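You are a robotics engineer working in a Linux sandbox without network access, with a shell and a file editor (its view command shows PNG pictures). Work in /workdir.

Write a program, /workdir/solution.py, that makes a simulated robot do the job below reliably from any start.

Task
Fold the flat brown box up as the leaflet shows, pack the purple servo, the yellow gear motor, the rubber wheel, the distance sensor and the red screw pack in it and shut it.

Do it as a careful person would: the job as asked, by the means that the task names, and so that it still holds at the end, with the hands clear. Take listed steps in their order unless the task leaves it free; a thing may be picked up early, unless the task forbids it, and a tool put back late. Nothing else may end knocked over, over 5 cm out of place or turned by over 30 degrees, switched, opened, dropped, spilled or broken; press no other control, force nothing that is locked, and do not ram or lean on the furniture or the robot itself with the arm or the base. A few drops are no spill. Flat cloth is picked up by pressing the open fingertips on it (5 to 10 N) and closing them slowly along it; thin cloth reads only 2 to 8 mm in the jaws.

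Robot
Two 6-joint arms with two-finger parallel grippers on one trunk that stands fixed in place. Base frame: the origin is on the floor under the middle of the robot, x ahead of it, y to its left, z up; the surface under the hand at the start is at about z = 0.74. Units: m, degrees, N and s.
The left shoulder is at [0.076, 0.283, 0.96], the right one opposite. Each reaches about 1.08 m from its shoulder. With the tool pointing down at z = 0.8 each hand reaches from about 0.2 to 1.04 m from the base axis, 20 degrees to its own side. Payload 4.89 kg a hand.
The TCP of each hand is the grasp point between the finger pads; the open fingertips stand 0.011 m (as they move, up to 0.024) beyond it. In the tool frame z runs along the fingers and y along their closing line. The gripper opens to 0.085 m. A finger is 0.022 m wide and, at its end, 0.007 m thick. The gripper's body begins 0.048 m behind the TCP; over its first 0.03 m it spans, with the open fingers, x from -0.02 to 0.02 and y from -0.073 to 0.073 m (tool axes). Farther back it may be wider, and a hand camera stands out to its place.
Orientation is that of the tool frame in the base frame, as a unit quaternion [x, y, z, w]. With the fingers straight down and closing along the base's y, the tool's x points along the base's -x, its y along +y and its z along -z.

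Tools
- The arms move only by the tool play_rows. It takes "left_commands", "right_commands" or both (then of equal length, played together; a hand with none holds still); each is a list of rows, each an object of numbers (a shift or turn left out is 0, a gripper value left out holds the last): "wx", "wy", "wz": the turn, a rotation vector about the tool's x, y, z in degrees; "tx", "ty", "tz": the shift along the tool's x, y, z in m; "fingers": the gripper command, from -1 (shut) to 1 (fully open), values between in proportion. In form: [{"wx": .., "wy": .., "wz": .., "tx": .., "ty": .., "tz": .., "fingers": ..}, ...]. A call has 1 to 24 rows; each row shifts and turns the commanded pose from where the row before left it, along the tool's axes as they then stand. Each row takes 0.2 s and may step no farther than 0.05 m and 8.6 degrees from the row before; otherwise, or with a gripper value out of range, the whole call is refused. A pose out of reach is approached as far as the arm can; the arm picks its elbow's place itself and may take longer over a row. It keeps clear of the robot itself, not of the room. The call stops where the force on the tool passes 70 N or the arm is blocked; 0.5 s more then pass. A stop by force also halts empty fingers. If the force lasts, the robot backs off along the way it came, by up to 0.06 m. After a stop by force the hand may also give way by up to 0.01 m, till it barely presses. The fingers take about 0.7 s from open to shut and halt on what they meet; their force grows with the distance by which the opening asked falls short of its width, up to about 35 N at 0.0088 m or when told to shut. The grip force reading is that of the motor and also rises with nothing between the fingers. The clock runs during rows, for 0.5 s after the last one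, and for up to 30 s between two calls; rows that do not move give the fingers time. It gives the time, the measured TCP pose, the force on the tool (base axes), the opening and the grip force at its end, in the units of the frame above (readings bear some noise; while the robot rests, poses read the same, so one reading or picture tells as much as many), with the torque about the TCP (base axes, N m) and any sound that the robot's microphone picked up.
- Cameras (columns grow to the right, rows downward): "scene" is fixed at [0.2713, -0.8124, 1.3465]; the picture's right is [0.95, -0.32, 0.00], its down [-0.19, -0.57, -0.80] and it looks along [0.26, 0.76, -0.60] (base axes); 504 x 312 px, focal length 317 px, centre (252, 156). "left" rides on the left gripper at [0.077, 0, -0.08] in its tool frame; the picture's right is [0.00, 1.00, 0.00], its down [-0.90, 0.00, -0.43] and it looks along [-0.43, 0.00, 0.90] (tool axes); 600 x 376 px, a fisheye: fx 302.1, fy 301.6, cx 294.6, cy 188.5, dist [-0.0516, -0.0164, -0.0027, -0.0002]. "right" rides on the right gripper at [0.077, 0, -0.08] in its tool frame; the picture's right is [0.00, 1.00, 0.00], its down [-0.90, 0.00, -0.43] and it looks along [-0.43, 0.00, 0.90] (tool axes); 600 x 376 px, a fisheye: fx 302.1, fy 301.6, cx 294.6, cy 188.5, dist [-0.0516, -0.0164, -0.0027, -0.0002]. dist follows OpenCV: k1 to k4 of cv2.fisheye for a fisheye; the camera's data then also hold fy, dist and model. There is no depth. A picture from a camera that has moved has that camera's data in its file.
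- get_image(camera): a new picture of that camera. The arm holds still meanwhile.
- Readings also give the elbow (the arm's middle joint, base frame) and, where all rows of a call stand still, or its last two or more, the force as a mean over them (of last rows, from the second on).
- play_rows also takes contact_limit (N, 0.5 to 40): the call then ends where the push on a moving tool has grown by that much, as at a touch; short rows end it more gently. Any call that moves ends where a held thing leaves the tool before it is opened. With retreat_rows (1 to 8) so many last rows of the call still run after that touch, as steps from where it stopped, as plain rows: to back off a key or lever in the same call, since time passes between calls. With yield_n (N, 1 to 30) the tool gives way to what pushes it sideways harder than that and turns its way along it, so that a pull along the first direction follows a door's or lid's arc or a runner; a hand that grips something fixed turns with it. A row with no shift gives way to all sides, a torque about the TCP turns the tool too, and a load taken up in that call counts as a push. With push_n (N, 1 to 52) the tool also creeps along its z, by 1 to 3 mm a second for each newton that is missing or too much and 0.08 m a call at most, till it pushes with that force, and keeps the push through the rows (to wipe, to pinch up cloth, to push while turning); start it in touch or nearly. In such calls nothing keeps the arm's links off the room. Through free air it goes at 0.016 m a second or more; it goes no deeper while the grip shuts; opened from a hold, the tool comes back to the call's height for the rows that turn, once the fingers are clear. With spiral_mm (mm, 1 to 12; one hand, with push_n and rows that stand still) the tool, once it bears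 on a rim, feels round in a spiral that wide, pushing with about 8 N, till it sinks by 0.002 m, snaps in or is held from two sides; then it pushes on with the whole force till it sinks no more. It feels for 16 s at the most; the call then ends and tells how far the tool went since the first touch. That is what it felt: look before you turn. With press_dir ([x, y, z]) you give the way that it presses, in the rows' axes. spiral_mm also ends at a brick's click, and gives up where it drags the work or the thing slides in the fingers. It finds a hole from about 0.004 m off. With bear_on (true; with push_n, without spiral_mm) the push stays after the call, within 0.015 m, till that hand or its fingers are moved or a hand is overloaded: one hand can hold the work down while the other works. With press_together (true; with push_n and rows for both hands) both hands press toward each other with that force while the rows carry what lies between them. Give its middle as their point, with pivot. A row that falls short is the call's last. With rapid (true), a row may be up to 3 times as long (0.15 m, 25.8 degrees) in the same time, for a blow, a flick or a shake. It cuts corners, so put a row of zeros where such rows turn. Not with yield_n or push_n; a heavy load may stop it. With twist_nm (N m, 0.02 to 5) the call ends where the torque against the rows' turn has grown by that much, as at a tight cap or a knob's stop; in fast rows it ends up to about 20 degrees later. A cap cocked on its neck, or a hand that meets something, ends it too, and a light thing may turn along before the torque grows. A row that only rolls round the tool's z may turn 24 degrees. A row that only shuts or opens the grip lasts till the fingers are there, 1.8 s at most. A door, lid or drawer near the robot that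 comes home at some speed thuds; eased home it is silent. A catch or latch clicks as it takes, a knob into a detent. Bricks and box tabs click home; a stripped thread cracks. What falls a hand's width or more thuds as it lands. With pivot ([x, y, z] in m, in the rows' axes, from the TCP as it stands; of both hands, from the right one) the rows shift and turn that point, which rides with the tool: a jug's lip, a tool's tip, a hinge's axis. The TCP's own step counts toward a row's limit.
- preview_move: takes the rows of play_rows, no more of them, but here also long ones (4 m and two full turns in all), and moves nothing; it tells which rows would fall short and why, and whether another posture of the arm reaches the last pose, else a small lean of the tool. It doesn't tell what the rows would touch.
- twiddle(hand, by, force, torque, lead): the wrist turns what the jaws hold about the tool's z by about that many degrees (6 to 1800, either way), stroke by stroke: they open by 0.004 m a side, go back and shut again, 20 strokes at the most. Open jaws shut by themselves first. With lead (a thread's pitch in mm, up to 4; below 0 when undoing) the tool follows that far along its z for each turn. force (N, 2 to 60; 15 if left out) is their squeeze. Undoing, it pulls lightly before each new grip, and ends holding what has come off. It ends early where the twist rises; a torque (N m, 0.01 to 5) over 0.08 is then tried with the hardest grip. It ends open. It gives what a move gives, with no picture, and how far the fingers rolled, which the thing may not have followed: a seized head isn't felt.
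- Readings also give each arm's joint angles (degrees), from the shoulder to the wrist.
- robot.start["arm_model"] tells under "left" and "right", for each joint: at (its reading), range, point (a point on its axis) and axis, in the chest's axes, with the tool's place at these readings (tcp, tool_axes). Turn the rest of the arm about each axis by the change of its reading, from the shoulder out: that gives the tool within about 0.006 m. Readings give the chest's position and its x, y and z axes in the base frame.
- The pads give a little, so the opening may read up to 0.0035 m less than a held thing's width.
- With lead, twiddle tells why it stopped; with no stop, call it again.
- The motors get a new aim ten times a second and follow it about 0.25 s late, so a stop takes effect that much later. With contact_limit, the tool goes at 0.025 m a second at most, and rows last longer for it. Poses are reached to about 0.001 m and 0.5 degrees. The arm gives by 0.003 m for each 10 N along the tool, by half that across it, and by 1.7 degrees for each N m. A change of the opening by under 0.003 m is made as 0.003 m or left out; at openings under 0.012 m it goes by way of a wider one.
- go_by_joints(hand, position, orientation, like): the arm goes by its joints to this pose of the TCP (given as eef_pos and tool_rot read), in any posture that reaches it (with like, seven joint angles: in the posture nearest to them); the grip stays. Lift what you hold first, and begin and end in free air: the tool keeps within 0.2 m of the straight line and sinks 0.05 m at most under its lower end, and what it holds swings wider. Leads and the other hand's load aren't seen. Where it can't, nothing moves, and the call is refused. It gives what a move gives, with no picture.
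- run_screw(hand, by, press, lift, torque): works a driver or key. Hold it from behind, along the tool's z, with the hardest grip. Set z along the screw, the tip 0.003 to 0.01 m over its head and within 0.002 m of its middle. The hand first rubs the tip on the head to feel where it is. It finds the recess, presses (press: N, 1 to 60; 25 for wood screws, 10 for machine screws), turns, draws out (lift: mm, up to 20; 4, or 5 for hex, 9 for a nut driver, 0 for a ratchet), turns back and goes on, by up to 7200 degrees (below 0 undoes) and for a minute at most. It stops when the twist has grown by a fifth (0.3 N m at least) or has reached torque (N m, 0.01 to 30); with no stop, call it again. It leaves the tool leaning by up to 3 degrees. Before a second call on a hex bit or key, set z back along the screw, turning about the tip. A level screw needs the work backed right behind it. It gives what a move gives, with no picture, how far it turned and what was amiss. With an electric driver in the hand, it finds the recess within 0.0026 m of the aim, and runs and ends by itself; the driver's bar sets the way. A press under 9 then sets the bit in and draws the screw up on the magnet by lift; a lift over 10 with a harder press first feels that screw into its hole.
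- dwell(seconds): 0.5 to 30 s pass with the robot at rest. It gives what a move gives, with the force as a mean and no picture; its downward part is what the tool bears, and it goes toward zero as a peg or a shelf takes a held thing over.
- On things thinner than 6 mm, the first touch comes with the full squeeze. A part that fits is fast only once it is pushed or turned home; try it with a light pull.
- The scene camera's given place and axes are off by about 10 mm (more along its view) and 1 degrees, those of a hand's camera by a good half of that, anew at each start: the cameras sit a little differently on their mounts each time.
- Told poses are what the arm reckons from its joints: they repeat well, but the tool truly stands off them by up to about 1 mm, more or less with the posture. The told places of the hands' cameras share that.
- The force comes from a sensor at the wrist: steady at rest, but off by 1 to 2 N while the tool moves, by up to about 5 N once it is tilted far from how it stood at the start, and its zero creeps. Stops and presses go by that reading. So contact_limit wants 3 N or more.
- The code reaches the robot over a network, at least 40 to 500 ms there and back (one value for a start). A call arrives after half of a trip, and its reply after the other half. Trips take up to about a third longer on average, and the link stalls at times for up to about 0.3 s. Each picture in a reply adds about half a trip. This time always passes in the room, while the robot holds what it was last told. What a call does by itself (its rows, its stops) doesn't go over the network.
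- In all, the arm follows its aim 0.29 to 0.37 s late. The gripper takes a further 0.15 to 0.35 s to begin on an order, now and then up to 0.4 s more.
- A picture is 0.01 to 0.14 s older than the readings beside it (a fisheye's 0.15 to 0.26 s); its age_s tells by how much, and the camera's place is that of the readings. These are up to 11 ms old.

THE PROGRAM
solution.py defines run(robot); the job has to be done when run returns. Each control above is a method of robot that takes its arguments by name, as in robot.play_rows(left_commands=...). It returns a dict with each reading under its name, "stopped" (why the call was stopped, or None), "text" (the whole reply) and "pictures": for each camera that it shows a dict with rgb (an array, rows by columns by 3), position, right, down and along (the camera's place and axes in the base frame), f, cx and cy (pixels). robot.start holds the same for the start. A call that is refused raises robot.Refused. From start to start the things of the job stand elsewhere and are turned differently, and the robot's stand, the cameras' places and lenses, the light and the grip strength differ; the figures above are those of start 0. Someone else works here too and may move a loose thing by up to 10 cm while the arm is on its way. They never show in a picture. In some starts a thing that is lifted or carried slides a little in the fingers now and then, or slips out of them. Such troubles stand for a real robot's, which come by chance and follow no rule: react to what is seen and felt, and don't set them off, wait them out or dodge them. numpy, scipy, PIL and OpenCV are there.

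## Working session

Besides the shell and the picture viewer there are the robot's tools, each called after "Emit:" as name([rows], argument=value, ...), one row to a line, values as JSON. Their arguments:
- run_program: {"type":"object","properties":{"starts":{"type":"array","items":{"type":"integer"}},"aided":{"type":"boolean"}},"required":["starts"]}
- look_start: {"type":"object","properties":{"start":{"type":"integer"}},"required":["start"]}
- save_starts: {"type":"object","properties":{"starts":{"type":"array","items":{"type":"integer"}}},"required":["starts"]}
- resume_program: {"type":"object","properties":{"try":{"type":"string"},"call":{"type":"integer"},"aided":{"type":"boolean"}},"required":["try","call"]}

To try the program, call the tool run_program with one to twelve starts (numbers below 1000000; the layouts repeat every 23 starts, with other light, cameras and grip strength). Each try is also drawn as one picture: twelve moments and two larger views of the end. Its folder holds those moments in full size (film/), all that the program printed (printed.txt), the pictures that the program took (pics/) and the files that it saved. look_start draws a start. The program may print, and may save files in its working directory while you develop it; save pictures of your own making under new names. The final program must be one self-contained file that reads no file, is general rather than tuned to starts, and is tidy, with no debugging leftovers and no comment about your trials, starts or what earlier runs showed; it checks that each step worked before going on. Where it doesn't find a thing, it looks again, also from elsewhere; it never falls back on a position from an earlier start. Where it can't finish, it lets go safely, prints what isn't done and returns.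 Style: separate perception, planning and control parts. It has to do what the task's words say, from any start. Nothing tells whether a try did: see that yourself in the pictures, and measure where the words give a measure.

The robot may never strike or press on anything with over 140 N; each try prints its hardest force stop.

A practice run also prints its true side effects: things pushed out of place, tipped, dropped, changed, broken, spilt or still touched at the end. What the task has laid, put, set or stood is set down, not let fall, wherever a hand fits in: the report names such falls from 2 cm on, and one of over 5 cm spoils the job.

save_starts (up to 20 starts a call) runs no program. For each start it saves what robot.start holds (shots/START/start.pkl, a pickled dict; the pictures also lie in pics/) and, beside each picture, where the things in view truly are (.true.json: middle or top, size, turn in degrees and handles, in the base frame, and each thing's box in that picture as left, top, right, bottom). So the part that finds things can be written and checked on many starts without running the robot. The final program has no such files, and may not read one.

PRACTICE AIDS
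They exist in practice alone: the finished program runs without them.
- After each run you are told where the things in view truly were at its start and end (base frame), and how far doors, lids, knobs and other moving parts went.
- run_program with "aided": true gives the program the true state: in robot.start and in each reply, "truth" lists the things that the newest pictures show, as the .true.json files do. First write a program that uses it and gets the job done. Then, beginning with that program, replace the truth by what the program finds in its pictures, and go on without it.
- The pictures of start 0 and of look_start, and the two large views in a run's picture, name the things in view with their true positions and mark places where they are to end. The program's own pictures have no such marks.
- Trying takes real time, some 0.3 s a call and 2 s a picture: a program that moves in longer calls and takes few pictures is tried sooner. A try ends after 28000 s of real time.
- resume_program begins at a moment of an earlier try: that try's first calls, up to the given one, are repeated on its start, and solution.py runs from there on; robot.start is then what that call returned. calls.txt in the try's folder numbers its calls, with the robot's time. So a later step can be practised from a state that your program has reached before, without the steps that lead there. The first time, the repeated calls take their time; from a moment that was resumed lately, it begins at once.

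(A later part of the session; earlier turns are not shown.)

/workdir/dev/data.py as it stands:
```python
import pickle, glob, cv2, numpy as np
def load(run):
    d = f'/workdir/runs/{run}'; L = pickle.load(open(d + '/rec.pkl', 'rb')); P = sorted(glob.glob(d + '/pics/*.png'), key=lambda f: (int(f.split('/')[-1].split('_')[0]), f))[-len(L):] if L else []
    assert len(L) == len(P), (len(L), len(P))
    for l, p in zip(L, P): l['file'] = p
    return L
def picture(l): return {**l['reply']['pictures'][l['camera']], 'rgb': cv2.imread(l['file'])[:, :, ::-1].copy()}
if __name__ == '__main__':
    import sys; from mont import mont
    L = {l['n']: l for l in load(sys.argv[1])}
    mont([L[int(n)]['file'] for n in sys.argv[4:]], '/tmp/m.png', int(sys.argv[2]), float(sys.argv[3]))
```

Emit:
run_program(starts=[171,202,150,151,152,153,154,155], aided=true)

```text
start 171: the program ran to its end; ended at 1327 s after 630 calls; force stops 2, the hardest at 70 N; side effects: none; picture: runs/068_start171/film.png
truly, at the start (base frame, m): flat brown box middle [0.322, -0.077, 0.741], turned 179.0 degrees; purple servo middle [0.274, 0.184, 0.75], turned 111.0 degrees; flat brown box inside top [0.322, -0.078, 0.743], turned 179.0 degrees; yellow gear motor middle [0.432, 0.153, 0.749], turned 166.0 degrees; rubber wheel middle [0.536, 0.118, 0.749], turned -12.0 degrees; distance sensor middle [0.527, 0.188, 0.749], turned 56.0 degrees; red screw pack middle [0.612, 0.099, 0.749], turned 82.0 degrees; box leaflet middle [0.699, -0.22, 0.873], turned -74.0 degrees; flat brown box left side middle [0.436, -0.078, 0.741], turned to -0.0 degrees (shut 90.0, open 0.0); flat brown box left front ear middle [0.436, 0.035, 0.741], turned to -0.0 degrees (shut 90.0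, open 0.0); flat brown box left back ear middle [0.434, -0.19, 0.741], turned to 0.0 degrees (shut 90.0, open 0.0); flat brown box front wall middle [0.323, 0.037, 0.741], turned to -0.0 degrees (shut 90.0, open 0.0); door lever middle [0.922, 0.461, 1.021], turned to -0.0 degrees (shut 0.0, open 40.0); flat brown box back wall middle [0.321, -0.19, 0.741], turned to -0.0 degrees (shut 90.0, open 0.0); flat brown box left lid wing middle [0.423, -0.302, 0.741], turned to 0.0 degrees (shut 90.0, open 0.0); flat brown box wall top middle [0.324, 0.066, 0.741], turned to -0.0 degrees (shut 90.0, open 0.0)
truly, at the end (base frame, m): 
truly, parts that move: flat brown box left side turns from 90 (shut) to 0 (open) degrees: -0 at the start, -0 to 153.6 on the way, 89.4 at the end; flat brown box left front ear turns from 90 (shut) to 0 (open) degrees: -0 at the start, -48.2 to 144.6 on the way, 89.6 at the end; flat brown box left back ear turns from 90 (shut) to 0 (open) degrees: 0 at the start, -48.1 to 168.9 on the way, 90 at the end; flat brown box front wall turns from 90 (shut) to 0 (open) degrees: -0 at the start, -0 to 90 on the way, 89.5 at the end; door lever turns from 0 (shut) to 40 (open) degrees: -0 at the start, -0 to -0 on the way, -0 at the end; flat brown box back wall turns from 90 (shut) to 0 (open) degrees: -0 at the start, -0.2 to 90.5 on the way, 87.4 at the end; flat brown box left lid wing turns from 90 (shut) to 0 (open) degrees: 0 at the start, 0 to 168.4 on the way, 88.2 at the end; flat brown box wall top turns from 90 (shut) to 0 (open) degrees: -0 at the start, -0 to 129.4 on the way, 83.6 at the end
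#34 64s @322,-76,-1 e-0.0,0.6,0.2 leaf -2,11,0 ser 3,-1,-6 mot 0,-1,0 whe -0,1,0 sen 2,-0,-0 pac 1,-0,0
#75 drag left (50, -40, 0)
  91 r 8r -153.3,1.0,-0.1 F -0,-1,1 g0.0 stopped i right hand): the force on the tool passed its limit at 70 N (the reading
#97 slip
#110 box moved 12 e-0.0,0.3,0.1
#110 222s BAD ns=1/0 e-0.0,0.3,0.1
  125 r 8r -153.7,0.7,0.0 F -1,0,1 g0.0 stopped in right hand): the force on the tool passed its limit at 70 N (the reading
#138 274s BAD ns=0/0 e0.2,-0.0,0.1
#181 drag left (-50, 0, 0)
#414 box moved 3 e3.9,18.9,3.1
#414 drag left (25, 80, 0)
#432 slip
#558 box moved 2 e-0.5,4.1,0.4
#628 box moved 20 e-0.0,0.1,0.0
The box is folded, packed and shut.
calls 630 sim 1327s real 1402s cpu 119s

start 202: the program ran to its end; ended at 1328 s after 651 calls; force stops 0; side effects: none; picture: runs/068_start202/film.png
truly, at the start (base frame, m): flat brown box middle [0.651, -0.154, 0.741], turned -103.0 degrees; purple servo middle [0.424, 0.001, 0.75], turned 129.0 degrees; flat brown box inside top [0.653, -0.155, 0.743], turned -103.0 degrees; yellow gear motor middle [0.506, 0.108, 0.749], turned -153.0 degrees; rubber wheel middle [0.387, -0.052, 0.749], turned -146.0 degrees; distance sensor middle [0.634, 0.138, 0.749], turned -124.0 degrees; red screw pack middle [0.571, 0.218, 0.749], turned 144.0 degrees; flat brown box right side middle [0.626, -0.265, 0.741], turned to -0.0 degrees (shut 90.0, open 0.0); flat brown box right back ear middle [0.735, -0.29, 0.741], turned to 0.0 degrees (shut 90.0, open 0.0); flat brown box right front ear middle [0.516, -0.239, 0.741], turned to -0.0 degrees (shut 90.0, open 0.0); flat brown box back wall middle [0.762, -0.18, 0.741], turned to -0.0 degrees (shut 90.0, open 0.0);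 flat brown box front wall middle [0.541, -0.129, 0.741], turned to -0.0 degrees (shut 90.0, open 0.0); flat brown box wall top middle [0.512, -0.122, 0.741], turned to -0.0 degrees (shut 90.0, open 0.0); flat brown box inner wall middle [0.483, -0.115, 0.741], turned to -0.0 degrees (shut 90.0, open 0.0); flat brown box right lid wing middle [0.847, -0.305, 0.741], turned to 0.0 degrees (shut 90.0, open 0.0); flat brown box left front ear middle [0.568, -0.019, 0.741], turned to -0.0 degrees (shut 90.0, open 0.0)
truly, at the end (base frame, m): flat brown box middle [0.612, -0.248, 0.741], turned -82.0 degrees; purple servo middle [0.642, -0.202, 0.753], turned -173.0 degrees; flat brown box inside top [0.613, -0.248, 0.743], turned -82.0 degrees; yellow gear motor middle [0.572, -0.204, 0.752], turned -172.0 degrees; rubber wheel middle [0.65, -0.27, 0.752], turned -48.0 degrees; distance sensor middle [0.598, -0.252, 0.752], turned 10.0 degrees; red screw pack middle [0.579, -0.299, 0.752], turned 99.0 degrees; door lever middle [0.644, 0.66, 1.021], turned to -0.0 degrees (shut 0.0, open 40.0); door middle [0.44, 0.864, 0.999], turned to 0.0 degrees (shut 0.0, open 100.0); flat brown box wall top middle [0.529, -0.26, 0.795], turned to 84.8 degrees (shut 90.0, open 0.0)
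truly, parts that move: flat brown box right side turns from 90 (shut) to 0 (open) degrees: -0 at the start, -0 to 160.6 on the way, 89.4 at the end; flat brown box right back ear turns from 90 (shut) to 0 (open) degrees: 0 at the start, -72.9 to 167.6 on the way, 87.1 at the end; flat brown box right front ear turns from 90 (shut) to 0 (open) degrees: -0 at the start, -72.9 to 142.4 on the way, 89.6 at the end; flat brown box back wall turns from 90 (shut) to 0 (open) degrees: -0 at the start, -0.2 to 90.1 on the way, 34 at the end; flat brown box front wall turns from 90 (shut) to 0 (open) degrees: -0 at the start, -0 to 90.3 on the way, 89.5 at the end; flat brown box wall top turns from 90 (shut) to 0 (open) degrees: -0 at the start, -0 to 129.1 on the way, 84.8 at the end; flat brown box inner wall turns from 90 (shut) to 0 (open) degrees: -0 at the start, -0 to 108.6 on the way, 94.4 at the end; flat brown box right lid wing turns from 90 (shut) to 0 (open) degrees: 0 at the start, 0 to 172 on the way, 90.1 at the end
#37 76s @651,-154,77 e0.4,0.6,-0.1 leaf 938,18,872 notruth ser 2,1,-3 mot 1,-2,2 whe -0,-2,0 sen -2,-3,-0 pac 2,-1,0
#297 drag left (-25, 40, 0)
#384 drag left (25, 40, -20)
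#422 drag left (50, 0, -10)
#462 see purple servo -5.9,-0.4,0.0
#508 box moved 187 e2.2,0.6,0.2
#512 box moved 182 e1.5,0.0,0.1
#519 TROUBLE something is in the way
#544 TROUBLE the distance sensor is not to be seen
#566 TROUBLE the distance sensor is not to be seen
#613 TROUBLE the arms have no room for it
#622 TROUBLE the arms have no room for it
#631 TROUBLE the arms have no room for it
#640 TROUBLE the arms have no room for it
#649 TROUBLE the arms have no room for it
Not done, as the arms have no room for it: shut the lid
calls 651 sim 1328s real 1265s cpu 95s

start 150: the program ran to its end; ended at 1237 s after 542 calls; force stops 0; side effects: none; picture: runs/068_start150/film.png
truly, at the start (base frame, m): flat brown box middle [0.438, -0.156, 0.741], turned 165.0 degrees; purple servo middle [0.497, 0.145, 0.75], turned -21.0 degrees; flat brown box inside top [0.437, -0.158, 0.743], turned 165.0 degrees; yellow gear motor middle [0.709, -0.033, 0.749], turned 47.0 degrees; rubber wheel middle [0.599, 0.063, 0.749], turned 18.0 degrees; distance sensor middle [0.617, 0.17, 0.749], turned -25.0 degrees; red screw pack middle [0.691, 0.053, 0.749], turned -166.0 degrees; box leaflet middle [0.827, -0.312, 0.873], turned -86.0 degrees; flat brown box left back ear middle [0.519, -0.294, 0.741], turned to 0.0 degrees (shut 90.0, open 0.0); flat brown box left side middle [0.547, -0.185, 0.741], turned to -0.0 degrees (shut 90.0, open 0.0); flat brown box left lid wing middle [0.48, -0.4, 0.741], turned to 0.0 degrees (shut 90.0, open 0.0); flat brown box back wall middle [0.409, -0.266, 0.741], turned to -0.0 degrees (shut 90.0, open 0.0); flat brown box left front ear middle [0.575, -0.076, 0.741], turned to -0.0 degrees (shut 90.0, open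 0.0); flat brown box lid middle [0.382, -0.37, 0.741], turned to 0.0 degrees (shut 90.0, open 0.0); flat brown box lid flap middle [0.356, -0.471, 0.741], turned to 0.0 degrees (shut 90.0, open 0.0); flat brown box front wall middle [0.466, -0.047, 0.741], turned to -0.0 degrees (shut 90.0, open 0.0)
truly, at the end (base frame, m): 
truly, parts that move: flat brown box left back ear turns from 90 (shut) to 0 (open) degrees: 0 at the start, -40.4 to 168.1 on the way, 89.8 at the end; flat brown box left side turns from 90 (shut) to 0 (open) degrees: -0 at the start, -0 to 151.3 on the way, 89.5 at the end; flat brown box left lid wing turns from 90 (shut) to 0 (open) degrees: 0 at the start, 0 to 169.8 on the way, 89 at the end; flat brown box back wall turns from 90 (shut) to 0 (open) degrees: -0 at the start, -0.2 to 90.5 on the way, 90.3 at the end; flat brown box left front ear turns from 90 (shut) to 0 (open) degrees: -0 at the start, -40.4 to 142.7 on the way, 89.6 at the end; flat brown box lid turns from 90 (shut) to 0 (open) degrees: 0 at the start, -0.3 to 92 on the way, 92 at the end; flat brown box lid flap turns from 90 (shut) to 0 (open) degrees: 0 at the start, 0 to 134.4 on the way, 88.2 at the end; flat brown box front wall turns from 90 (shut) to 0 (open) degrees: -0 at the start, -0 to 91.1 on the way, 89.5 at the end
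#34 69s @437,-157,-15 e-0.2,-0.7,-0.0 leaf 3,3,0 ser -0,0,-2 mot 1,-2,-2 whe 1,0,0 sen 0,2,-0 pac -1,0,-0
#295 slip
#325 drag left (50, 40, 0)
#539 box moved 17 e0.4,-2.1,0.1
The box is folded, packed and shut.
calls 542 sim 1237s real 1305s cpu 121s

start 151: the program ran to its end; ended at 1208 s after 612 calls; force stops 0; side effects: none; picture: runs/068_start151/film.png
truly, at the start (base frame, m): flat brown box middle [0.47, -0.079, 0.741], turned 175.0 degrees; purple servo middle [0.475, 0.191, 0.75], turned 64.0 degrees; flat brown box inside top [0.47, -0.081, 0.743], turned 175.0 degrees; yellow gear motor middle [0.332, 0.11, 0.749], turned -148.0 degrees; rubber wheel middle [0.554, 0.172, 0.749], turned -102.0 degrees; distance sensor middle [0.689, 0.067, 0.749], turned -23.0 degrees; red screw pack middle [0.647, 0.138, 0.749], turned -177.0 degrees; box leaflet middle [0.742, -0.321, 0.873], turned -90.0 degrees; flat brown box left side middle [0.583, -0.09, 0.741], turned to -0.0 degrees (shut 90.0, open 0.0); flat brown box left back ear middle [0.572, -0.202, 0.741], turned to 0.0 degrees (shut 90.0, open 0.0); flat brown box left front ear middle [0.593, 0.023, 0.741], turned to -0.0 degrees (shut 90.0, open 0.0); flat brown box back wall middle [0.46, -0.192, 0.741], turned to -0.0 degrees (shut 90.0, open 0.0); flat brown box left lid wing middle [0.551, -0.312, 0.741], turned to 0.0 degrees (shut 90.0, open 0.0); door lever middle [0.922, 0.461, 1.021], turned to -0.0 degrees (shut 0.0, open 40.0); flat brown box inner wall middle [0.486, 0.093, 0.741], turned to -0.0 degrees (shut 90.0, open 0.0); flat brown box front wall middle [0.481, 0.034, 0.741], turned to -0.0 degrees (shut 90.0, open 0.0)
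truly, at the end (base frame, m): 
truly, parts that move: flat brown box left side turns from 90 (shut) to 0 (open) degrees: -0 at the start, -0 to 150.2 on the way, 89.3 at the end; flat brown box left back ear turns from 90 (shut) to 0 (open) degrees: 0 at the start, -36.5 to 168.8 on the way, 90 at the end; flat brown box left front ear turns from 90 (shut) to 0 (open) degrees: -0 at the start, -36.6 to 143 on the way, 89.6 at the end; flat brown box back wall turns from 90 (shut) to 0 (open) degrees: -0 at the start, -0.2 to 90.5 on the way, 90.3 at the end; flat brown box left lid wing turns from 90 (shut) to 0 (open) degrees: 0 at the start, 0 to 172 on the way, 89.9 at the end; door lever turns from 0 (shut) to 40 (open) degrees: -0 at the start, -0 to -0 on the way, -0 at the end; flat brown box inner wall turns from 90 (shut) to 0 (open) degrees: -0 at the start, -0 to 108.6 on the way, 97.7 at the end; flat brown box front wall turns from 90 (shut) to 0 (open) degrees: -0 at the start, -0 to 90.4 on the way, 89.5 at the end
#32 box moved 2 e6.3,-0.1,0.0
#32 59s @470,-80,-5 e0.4,-0.9,-0.1 leaf 2,8,0 ser 1,-0,-1 mot 2,-1,1 whe -1,0,0 sen 2,2,-1 pac -2,-1,2
#75 slip
#465 TROUBLE the distance sensor does not stay in place
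#494 TROUBLE the distance sensor does not stay in place
#551 TROUBLE the red screw pack does not stay in place
#610 box moved 15 e-0.6,-2.2,-0.0
The box is folded, packed and shut.
calls 612 sim 1208s real 1206s cpu 86s

start 152: the program ran to its end; ended at 1055 s after 545 calls; force stops 1, the hardest at 70 N; side effects: none; picture: runs/068_start152/film.png
truly, at the start (base frame, m): flat brown box middle [0.484, -0.104, 0.741], turned -171.0 degrees; purple servo middle [0.376, 0.144, 0.75], turned -121.0 degrees; flat brown box inside top [0.484, -0.106, 0.743], turned -171.0 degrees; yellow gear motor middle [0.446, 0.158, 0.749], turned -82.0 degrees; rubber wheel middle [0.663, 0.051, 0.749], turned 17.0 degrees; distance sensor middle [0.721, -0.106, 0.749], turned -45.0 degrees; red screw pack middle [0.563, 0.155, 0.749], turned 103.0 degrees; flat brown box left back ear middle [0.613, -0.197, 0.741], turned to 0.0 degrees (shut 90.0, open 0.0); flat brown box left side middle [0.596, -0.086, 0.741], turned to -0.0 degrees (shut 90.0, open 0.0); flat brown box back wall middle [0.502, -0.216, 0.741], turned to -0.0 degrees (shut 90.0, open 0.0); flat brown box left lid wing middle [0.621, -0.309, 0.741], turned to 0.0 degrees (shut 90.0, open 0.0); box leaflet middle [0.797, -0.369, 0.873], turned -87.0 degrees; flat brown box lid middle [0.519, -0.322, 0.741], turned to 0.0 degrees (shut 90.0, open 0.0); door lever middle [1.022, 0.411, 1.021], turned to -0.0 degrees (shut 0.0, open 40.0); flat brown box left front ear middle [0.577, 0.025, 0.741], turned to -0.0 degrees (shut 90.0, open 0.0); flat brown box right back ear middle [0.39, -0.233, 0.741], turned to 0.0 degrees (shut 90.0, open 0.0)
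truly, at the end (base frame, m): 
truly, parts that move: flat brown box left back ear turns from 90 (shut) to 0 (open) degrees: 0 at the start, -38.8 to 171 on the way, 89.5 at the end; flat brown box left side turns from 90 (shut) to 0 (open) degrees: -0 at the start, -0 to 150.9 on the way, 89.6 at the end; flat brown box back wall turns from 90 (shut) to 0 (open) degrees: -0 at the start, -0.2 to 90.5 on the way, 87.6 at the end; flat brown box left lid wing turns from 90 (shut) to 0 (open) degrees: 0 at the start, 0 to 172 on the way, 88.8 at the end; flat brown box lid turns from 90 (shut) to 0 (open) degrees: 0 at the start, -0.3 to 91.7 on the way, 91.7 at the end; door lever turns from 0 (shut) to 40 (open) degrees: -0 at the start, -0 to -0 on the way, -0 at the end; flat brown box left front ear turns from 90 (shut) to 0 (open) degrees: -0 at the start, -38.9 to 143.7 on the way, 89.6 at the end; flat brown box right back ear turns from 90 (shut) to 0 (open) degrees: 0 at the start, -78.2 to 168.8 on the way, 89.5 at the end
#32 59s @485,-105,9 e0.8,-0.9,-0.1 leaf 2,10,0 ser -1,-1,1 mot -1,1,1 whe 2,-1,0 sen 2,3,0 pac 0,-2,0
  312 r 8r -138.6,-237.7,0.0 F -1,1,2 g0.0 stopped right hand): the force on the tool passed its limit at 70 N (the reading
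#318 slip
#331 box moved 13 e2.7,0.1,-1.3
#331 634s BAD nw=1/0 e2.7,0.1,-1.3
#336 box moved 0 e2.6,0.1,-1.3
#359 box moved 1 e2.1,1.0,-1.1
#377 box moved 3 e2.1,1.9,-1.0
#543 box moved 16 e1.1,-1.4,-0.1
The box is folded, packed and shut.
calls 545 sim 1055s real 1096s cpu 76s

start 153: the program ran to its end; ended at 1210 s after 602 calls; force stops 3, the hardest at 70 N; side effects: none; picture: runs/068_start153/film.png
truly, at the start (base frame, m): flat brown box middle [0.4, -0.164, 0.741], turned -179.0 degrees; purple servo middle [0.257, 0.113, 0.75], turned -67.0 degrees; flat brown box inside top [0.4, -0.166, 0.743], turned -179.0 degrees; yellow gear motor middle [0.647, 0.106, 0.749], turned 78.0 degrees; rubber wheel middle [0.453, 0.15, 0.749], turned -132.0 degrees; distance sensor middle [0.577, 0.147, 0.749], turned -40.0 degrees; red screw pack middle [0.64, -0.045, 0.749], turned 106.0 degrees; box leaflet middle [0.724, -0.359, 0.873], turned -77.0 degrees; door lever middle [0.922, 0.411, 1.021], turned to -0.0 degrees (shut 0.0, open 40.0); flat brown box left back ear middle [0.515, -0.275, 0.741], turned to 0.0 degrees (shut 90.0, open 0.0); flat brown box left lid wing middle [0.506, -0.388, 0.741], turned to 0.0 degrees (shut 90.0, open 0.0); flat brown box left side middle [0.514, -0.163, 0.741], turned to -0.0 degrees (shut 90.0, open 0.0); flat brown box back wall middle [0.402, -0.278, 0.741], turned to -0.0 degrees (shut 90.0, open 0.0); flat brown box lid middle [0.404, -0.386, 0.741], turned to 0.0 degrees (shut 90.0, open 0.0); flat brown box left front ear middle [0.512, -0.05, 0.741], turned to -0.0 degrees (shut 90.0, open 0.0); flat brown box lid flap middle [0.405, -0.489, 0.741], turned to 0.0 degrees (shut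 90.0, open 0.0)
truly, at the end (base frame, m): 
truly, parts that move: door lever turns from 0 (shut) to 40 (open) degrees: -0 at the start, -0 to -0 on the way, -0 at the end; flat brown box left back ear turns from 90 (shut) to 0 (open) degrees: 0 at the start, -37.6 to 168.5 on the way, 89.8 at the end; flat brown box left lid wing turns from 90 (shut) to 0 (open) degrees: 0 at the start, 0 to 168.1 on the way, 87.7 at the end; flat brown box left side turns from 90 (shut) to 0 (open) degrees: -0 at the start, -0 to 150.6 on the way, 89.2 at the end; flat brown box back wall turns from 90 (shut) to 0 (open) degrees: -0 at the start, -0.2 to 90.5 on the way, 90.3 at the end; flat brown box lid turns from 90 (shut) to 0 (open) degrees: 0 at the start, -0.2 to 89.8 on the way, 89.8 at the end; flat brown box left front ear turns from 90 (shut) to 0 (open) degrees: -0 at the start, -37.7 to 143.8 on the way, 89.6 at the end; flat brown box lid flap turns from 90 (shut) to 0 (open) degrees: 0 at the start, 0 to 134.8 on the way, 90.4 at the end
#32 box moved 2 e4.8,0.8,-0.1
#32 60s @401,-164,1 e0.3,0.6,-0.1 leaf 2,12,0 ser -2,-2,-4 mot 3,-1,-2 whe -2,-2,0 sen 0,3,-0 pac 1,-2,0
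  48 r 8r -151.8,-0.2,-0.2 F 0,-1,1 g0.0 stopped i right hand): the force on the tool passed its limit at 70 N (the reading
#61 box moved 13 e0.7,-0.1,0.0
#61 122s BAD ns=1/0 e0.7,-0.1,0.0
  76 r 8r -154.2,-0.4,0.5 F -2,-2,-1 g0.0 stopped  right hand): the force on the tool passed its limit at 70 N (the reading
  77 r 3r -153.5,-0.1,0.1 F -0,-0,5 g0.0 stopped i right hand): the force on the tool passed its limit at 70 N (the reading
#77 TROUBLE the right hand did not arrive
#370 drag left (50, 40, 0)
#542 TROUBLE the red screw pack is not in the jaws
#600 box moved 18 e0.9,0.4,0.3
The box is folded, packed and shut.
calls 602 sim 1210s real 1297s cpu 132s

start 154: the program ran to its end; ended at 1064 s after 533 calls; force stops 0; side effects: none; picture: runs/068_start154/film.png
truly, at the start (base frame, m): flat brown box middle [0.444, -0.041, 0.741], turned 166.0 degrees; purple servo middle [0.425, 0.252, 0.75], turned -133.0 degrees; flat brown box inside top [0.444, -0.043, 0.743], turned 166.0 degrees; yellow gear motor middle [0.648, 0.013, 0.749], turned 12.0 degrees; rubber wheel middle [0.683, 0.082, 0.749], turned 46.0 degrees; distance sensor middle [0.77, 0.067, 0.749], turned 134.0 degrees; red screw pack middle [0.664, 0.211, 0.749], turned 32.0 degrees; box leaflet middle [0.813, -0.274, 0.873], turned -96.0 degrees; flat brown box left back ear middle [0.528, -0.177, 0.741], turned to 0.0 degrees (shut 90.0, open 0.0); flat brown box inner wall middle [0.485, 0.126, 0.741], turned to -0.0 degrees (shut 90.0, open 0.0); flat brown box left lid wing middle [0.492, -0.284, 0.741], turned to 0.0 degrees (shut 90.0, open 0.0); flat brown box wall top middle [0.478, 0.098, 0.741], turned to -0.0 degrees (shut 90.0, open 0.0); flat brown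 box left side middle [0.554, -0.068, 0.741], turned to -0.0 degrees (shut 90.0, open 0.0); flat brown box front wall middle [0.471, 0.069, 0.741], turned to -0.0 degrees (shut 90.0, open 0.0); flat brown box right front ear middle [0.361, 0.094, 0.741], turned to -0.0 degrees (shut 90.0, open 0.0); flat brown box back wall middle [0.418, -0.152, 0.741], turned to -0.0 degrees (shut 90.0, open 0.0)
truly, at the end (base frame, m): 
truly, parts that move: flat brown box left back ear turns from 90 (shut) to 0 (open) degrees: 0 at the start, -41 to 167.6 on the way, 90 at the end; flat brown box inner wall turns from 90 (shut) to 0 (open) degrees: -0 at the start, -0 to 108.5 on the way, 97.2 at the end; flat brown box left lid wing turns from 90 (shut) to 0 (open) degrees: 0 at the start, 0 to 171.9 on the way, 90 at the end; flat brown box wall top turns from 90 (shut) to 0 (open) degrees: -0 at the start, -0 to 128.4 on the way, 81.9 at the end; flat brown box left side turns from 90 (shut) to 0 (open) degrees: -0 at the start, -0 to 151.5 on the way, 89.2 at the end; flat brown box front wall turns from 90 (shut) to 0 (open) degrees: -0 at the start, -0 to 90.7 on the way, 89.5 at the end; flat brown box right front ear turns from 90 (shut) to 0 (open) degrees: -0 at the start, -71.7 to 145.4 on the way, 89.6 at the end; flat brown box back wall turns from 90 (shut) to 0 (open) degrees: -0 at the start, -0.1 to 90.5 on the way, 90.3 at the end
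#33 64s @443,-41,-14 e-1.0,-0.1,0.2 leaf 3,7,0 ser -1,-3,-0 mot -1,0,2 whe 0,-0,0 sen -1,-2,-0 pac 0,1,1
#99 drag left (-25, 0, 0)
#531 box moved 17 e0.1,-0.9,0.1
The box is folded, packed and shut.
calls 533 sim 1064s real 1081s cpu 80s

start 155: the program ran to its end; ended at 1207 s after 547 calls; force stops 0; side effects: none; picture: runs/068_start155/film.png
truly, at the start (base frame, m): flat brown box middle [0.369, -0.162, 0.741], turned 167.0 degrees; purple servo middle [0.266, 0.147, 0.75], turned 18.0 degrees; flat brown box inside top [0.368, -0.164, 0.743], turned 167.0 degrees; yellow gear motor middle [0.259, 0.062, 0.749], turned 152.0 degrees; rubber wheel middle [0.687, 0.069, 0.749], turned 57.0 degrees; distance sensor middle [0.59, -0.072, 0.749], turned -54.0 degrees; red screw pack middle [0.502, 0.164, 0.749], turned -111.0 degrees; box leaflet middle [0.685, -0.358, 0.873], turned -76.0 degrees; flat brown box left side middle [0.479, -0.188, 0.741], turned to -0.0 degrees (shut 90.0, open 0.0); flat brown box left back ear middle [0.452, -0.298, 0.741], turned to 0.0 degrees (shut 90.0, open 0.0); door lever middle [0.922, 0.411, 1.021], turned to -0.0 degrees (shut 0.0, open 40.0); flat brown box left front ear middle [0.505, -0.079, 0.741], turned to -0.0 degrees (shut 90.0, open 0.0); flat brown box left lid wing middle [0.416, -0.405, 0.741], turned to 0.0 degrees (shut 90.0, open 0.0); flat brown box inner wall middle [0.409, 0.006, 0.741], turned to -0.0 degrees (shut 90.0, open 0.0); flat brown box back wall middle [0.342, -0.272, 0.741], turned to -0.0 degrees (shut 90.0, open 0.0)
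truly, at the end (base frame, m): box leaflet middle [0.685, -0.358, 0.873], turned -76.0 degrees
truly, parts that move: flat brown box left side turns from 90 (shut) to 0 (open) degrees: -0 at the start, -0 to 152.6 on the way, 89.4 at the end; flat brown box left back ear turns from 90 (shut) to 0 (open) degrees: 0 at the start, -44.8 to 170 on the way, 89.8 at the end; door lever turns from 0 (shut) to 40 (open) degrees: -0 at the start, -0 to -0 on the way, -0 at the end; flat brown box left front ear turns from 90 (shut) to 0 (open) degrees: -0 at the start, -44.9 to 142.9 on the way, 89.6 at the end; flat brown box left lid wing turns from 90 (shut) to 0 (open) degrees: 0 at the start, 0 to 169.6 on the way, 89.1 at the end; flat brown box inner wall turns from 90 (shut) to 0 (open) degrees: -0 at the start, -0 to 108.8 on the way, 96.1 at the end; flat brown box back wall turns from 90 (shut) to 0 (open) degrees: -0 at the start, -0.2 to 90.5 on the way, 90.3 at the end; flat brown box wall top turns from 90 (shut) to 0 (open) degrees: -0 at the start, -0 to 129 on the way, 83.1 at the end
#35 68s @369,-161,-13 e-0.1,0.5,-0.0 leaf -1,5,0 ser 1,3,0 mot 1,-2,-4 whe 2,-1,0 sen -0,2,0 pac -2,-0,0
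#292 box moved 1 e4.6,1.2,4.0
#292 drag left (25, 0, 0)
#334 box moved 2 e-0.3,18.1,-0.1
#334 drag left (0, 80, 0)
#545 box moved 18 e-0.4,0.1,0.2
The box is folded, packed and shut.
calls 547 sim 1206s real 1331s cpu 152s
```

```bash
cd /workdir/dev && export OMP_NUM_THREADS=1 && cat /tmp/bash_jobs.1000/ff0f9010022c/stdout | tail -n 3; grep -A8 "def truth_frame" stub.py | cut -c1-220; ./lg 068_start202 495 546 75; ./lg 068_start171 91 105 50; ./lg 068_start153 48 56 50;  ./lg 068_start152 313 326 50
```

```text
20 @414,-138,-15 l r l l r r l l l r r r D(50,40,0) r r r r L R L L L r
21 @482,-203,7 r l l l r r l l l r r D(-25,40,0) r r r r r L L L L L r
22 @443,-217,21 l r l l r r l l l r r r r r r r L L L L L r
def truth_frame(T):
    P, Q = [], []
    for n, t in T.items():
        if n == 'flat brown box': P.append((0, 0)); Q.append(t['centre'][:2])
        if short(n) in ('far side', 'near side', 'front wall', 'back wall'): P.append(PANELS[short(n)].hinge); Q.append(t['pivot'][:2])
    if 'flat brown box' not in T: return None
    yaw = T['flat brown box']['yaw']; P = np.array(P, float); Q = np.array(Q) * 1000
    f = lambda x: np.r_[(P @ turn(Z, x[2])[:2, :2].T + x[:2] - Q).ravel(), wrap(x[2] + 180 - yaw)]
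    x = least_squares(f, [*Q[0], yaw - 180]).x
  495 l 1r -30.5,-36.5,9.6 F 1,-1,0 g50.8 
  496 l 6r -30.2,-36.0,128.8 F 1,-1,-0 g50.8 
#497 see rubber wheel 1.1,0.1,0.0
#497 1036s wheel l off 2,1 z3 yaw -146 tilt 0
  498 l 8r 202.1,97.4,129.7 F -0,-1,0 g50.8 
  499 l 1r 201.9,97.3,129.6 F 0,-2,0 g41.6 
#500 see distance sensor 1.6,0.3,-0.5
  501 l 4r 199.3,92.9,61.8 F -0,-1,0 g41.6 
  502 l 8r 199.8,93.1,8.8 F 0,-0,1 g41.6 
  503 l 1r 199.8,93.1,8.8 F 1,-0,1 g15.7 
  504 l 4r 199.7,93.1,80.0 F 0,-0,-0 g15.7 
  505 l 15r -2.8,12.7,80.6 F 2,0,1 g15.7 
#508 box moved 187 e2.2,0.6,0.2
  509 l 7r -3.0,13.1,79.8 F 1,-1,1 g15.7 
#512 box moved 182 e1.5,0.0,0.1
  513 l 7r -3.1,13.5,79.2 F 0,-0,0 g15.7 
#516 box moved 1 e2.0,0.4,0.1
  517 l 2r -3.6,12.8,79.9 F 0,-0,-0 g15.7 
  518 l 17r -3.5,12.2,25.2 F -0,-1,0 g15.7 stopped in row 17 (left hand): t
  519 l 4r -3.9,11.5,80.9 F -0,-0,-0 g15.7 
#519 TROUBLE something is in the way
  520 l 23r 374.1,-78.9,79.6 F -0,0,1 g15.7 
  521 l 18r 373.5,-79.3,15.2 F -0,-0,2 g15.7 stopped in row 18 (left hand):
  522 l 1r 373.5,-79.3,15.1 F -1,0,1 g24.8 
  523 l 6r 373.5,-79.5,130.7 F 0,-1,-0 g24.8 
  525 l 17r 470.1,122.7,329.0 F 0,-0,0 g24.8 
  526 r 6r -123.0,216.1,330.6 F -2,-0,-1 g0.0 
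  529 l 6r 368.7,-3.2,329.5 F 0,-1,0 g24.8 
  530 r 6r -5.3,56.0,329.3 F -2,0,-0 g0.0 
#532 box moved 3 e0.1,1.0,-0.1
  533 l 6r 478.9,-162.3,329.8 F -1,0,1 g24.8 
  534 r 6r -19.8,-105.4,330.3 F -2,0,-0 g0.0 
  537 l 15r 565.2,76.8,330.2 F 1,-0,-0 g24.8 
  538 r 11r -201.7,22.9,330.3 F -1,-0,-0 g0.0 
#540 box moved 1 e0.3,1.2,-0.0
  541 l 13r 363.5,77.6,331.2 F 1,-1,1 g24.8 
  542 r 11r -180.0,161.9,330.1 F -2,-1,-1 g0.0 
#544 box moved 0 e0.5,1.1,0.1
#544 TROUBLE the distance sensor is not to be seen
  546 l 24r 442.1,108.5,330.8 F -0,-1,0 g24.8 
  91 r 8r -153.3,1.0,-0.1 F -0,-1,1 g0.0 stopped i
  92 r 3r -158.8,0.0,36.5 F -0,-0,-1 g0.0 
  93 r 6r -157.4,0.4,2.2 F -0,-0,-0 g0.0 
  94 r 9r -157.2,0.5,0.1 F -2,-1,6 g0.0 
  95 r 7r -157.3,0.2,1.0 F -0,-0,-0 g0.0 
  96 r 8r -145.4,0.2,0.9 F -5,-0,-0 g0.0 
  97 r 7r -126.7,-0.2,35.4 F -1,-0,-1 g0.0 
#97 slip
  98 r 3r -157.7,-0.0,35.2 F 0,0,-0 g0.0 
  99 r 6r -157.9,0.2,2.2 F -0,-0,-0 g0.0 
  100 r 9r -157.8,0.2,0.1 F -1,-0,6 g0.0 
  101 r 7r -157.8,0.4,1.2 F -1,0,-0 g0.0 
  102 r 8r -144.3,-0.0,1.0 F -1,-0,-1 g0.0 
  103 r 7r -127.5,-0.4,36.2 F -0,-0,-1 g0.0 
  104 r 13r -56.3,0.2,8.8 F -1,-0,-1 g0.0 
  105 r 13r -122.1,-0.4,49.2 F -0,-0,-0 g0.0 
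  48 r 8r -151.8,-0.2,-0.2 F 0,-1,1 g0.0 stopped i
  49 r 3r -158.4,0.2,36.2 F -0,-0,0 g0.0 
  50 r 6r -157.8,0.3,2.0 F 0,0,1 g0.0 
  51 r 9r -157.8,0.5,0.0 F -1,-1,8 g0.0 
  52 r 8r -158.0,0.4,1.0 F -0,-0,0 g0.0 
  53 r 8r -145.0,-0.4,1.0 F -4,0,1 g0.0 
  54 r 7r -126.6,-0.0,35.6 F -0,-0,0 g0.0 
  55 r 13r -55.9,-0.5,8.6 F -1,-1,0 g0.0 
  56 r 13r -121.6,0.5,48.4 F -0,0,-0 g0.0 
  313 r 3r -143.7,-238.0,28.2 F 0,0,-1 g0.0 
  314 r 5r -143.9,-238.1,1.9 F 0,1,-0 g0.0 
  315 r 9r -144.0,-238.0,-0.2 F -1,1,6 g0.0 
  316 r 7r -144.0,-237.7,1.1 F 0,0,-0 g0.0 
  317 r 8r -131.7,-237.8,1.2 F -4,-0,-0 g0.0 
  318 r 7r -116.5,-237.8,27.9 F 0,1,-1 g0.0 
#318 slip
  319 r 3r -143.4,-238.3,28.1 F 0,-0,-1 g0.0 
  320 r 5r -144.8,-238.2,2.4 F 0,0,-0 g0.0 
  321 r 9r -144.8,-237.8,-0.2 F -0,1,3 g0.0 
  322 r 5r -144.9,-237.8,-0.2 F 0,1,0 g0.0 
  323 r 8r -131.7,-237.4,1.3 F 0,0,-0 g0.0 
  324 r 7r -118.0,-237.3,28.8 F 0,0,-1 g0.0 
  325 r 13r -61.9,-236.9,5.7 F -0,0,-0 g0.0 
  326 r 12r -110.6,-237.4,39.6 F 0,0,-0 g0.0 
```

```bash
cd /workdir/dev && export OMP_NUM_THREADS=1 && python3 - <<'EOF'
import data
print([(l['n'], l['camera'][0]) for l in data.load('068_start202') if 494 <= l['n'] <= 545])
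EOF
python3 data.py 068_start202 3 0.8 506 507 508 510 511 512
```

```text
[(497, 'l'), (500, 'l'), (506, 's'), (507, 'l'), (508, 'r'), (510, 's'), (511, 'l'), (512, 'r'), (514, 's'), (515, 'l'), (516, 'r'), (524, 's'), (527, 'l'), (528, 'r'), (531, 'l'), (532, 'r'), (535, 'l'), (536, 'r'), (539, 'l'), (540, 'r'), (543, 'l'), (544, 'r'), (545, 's')]
```

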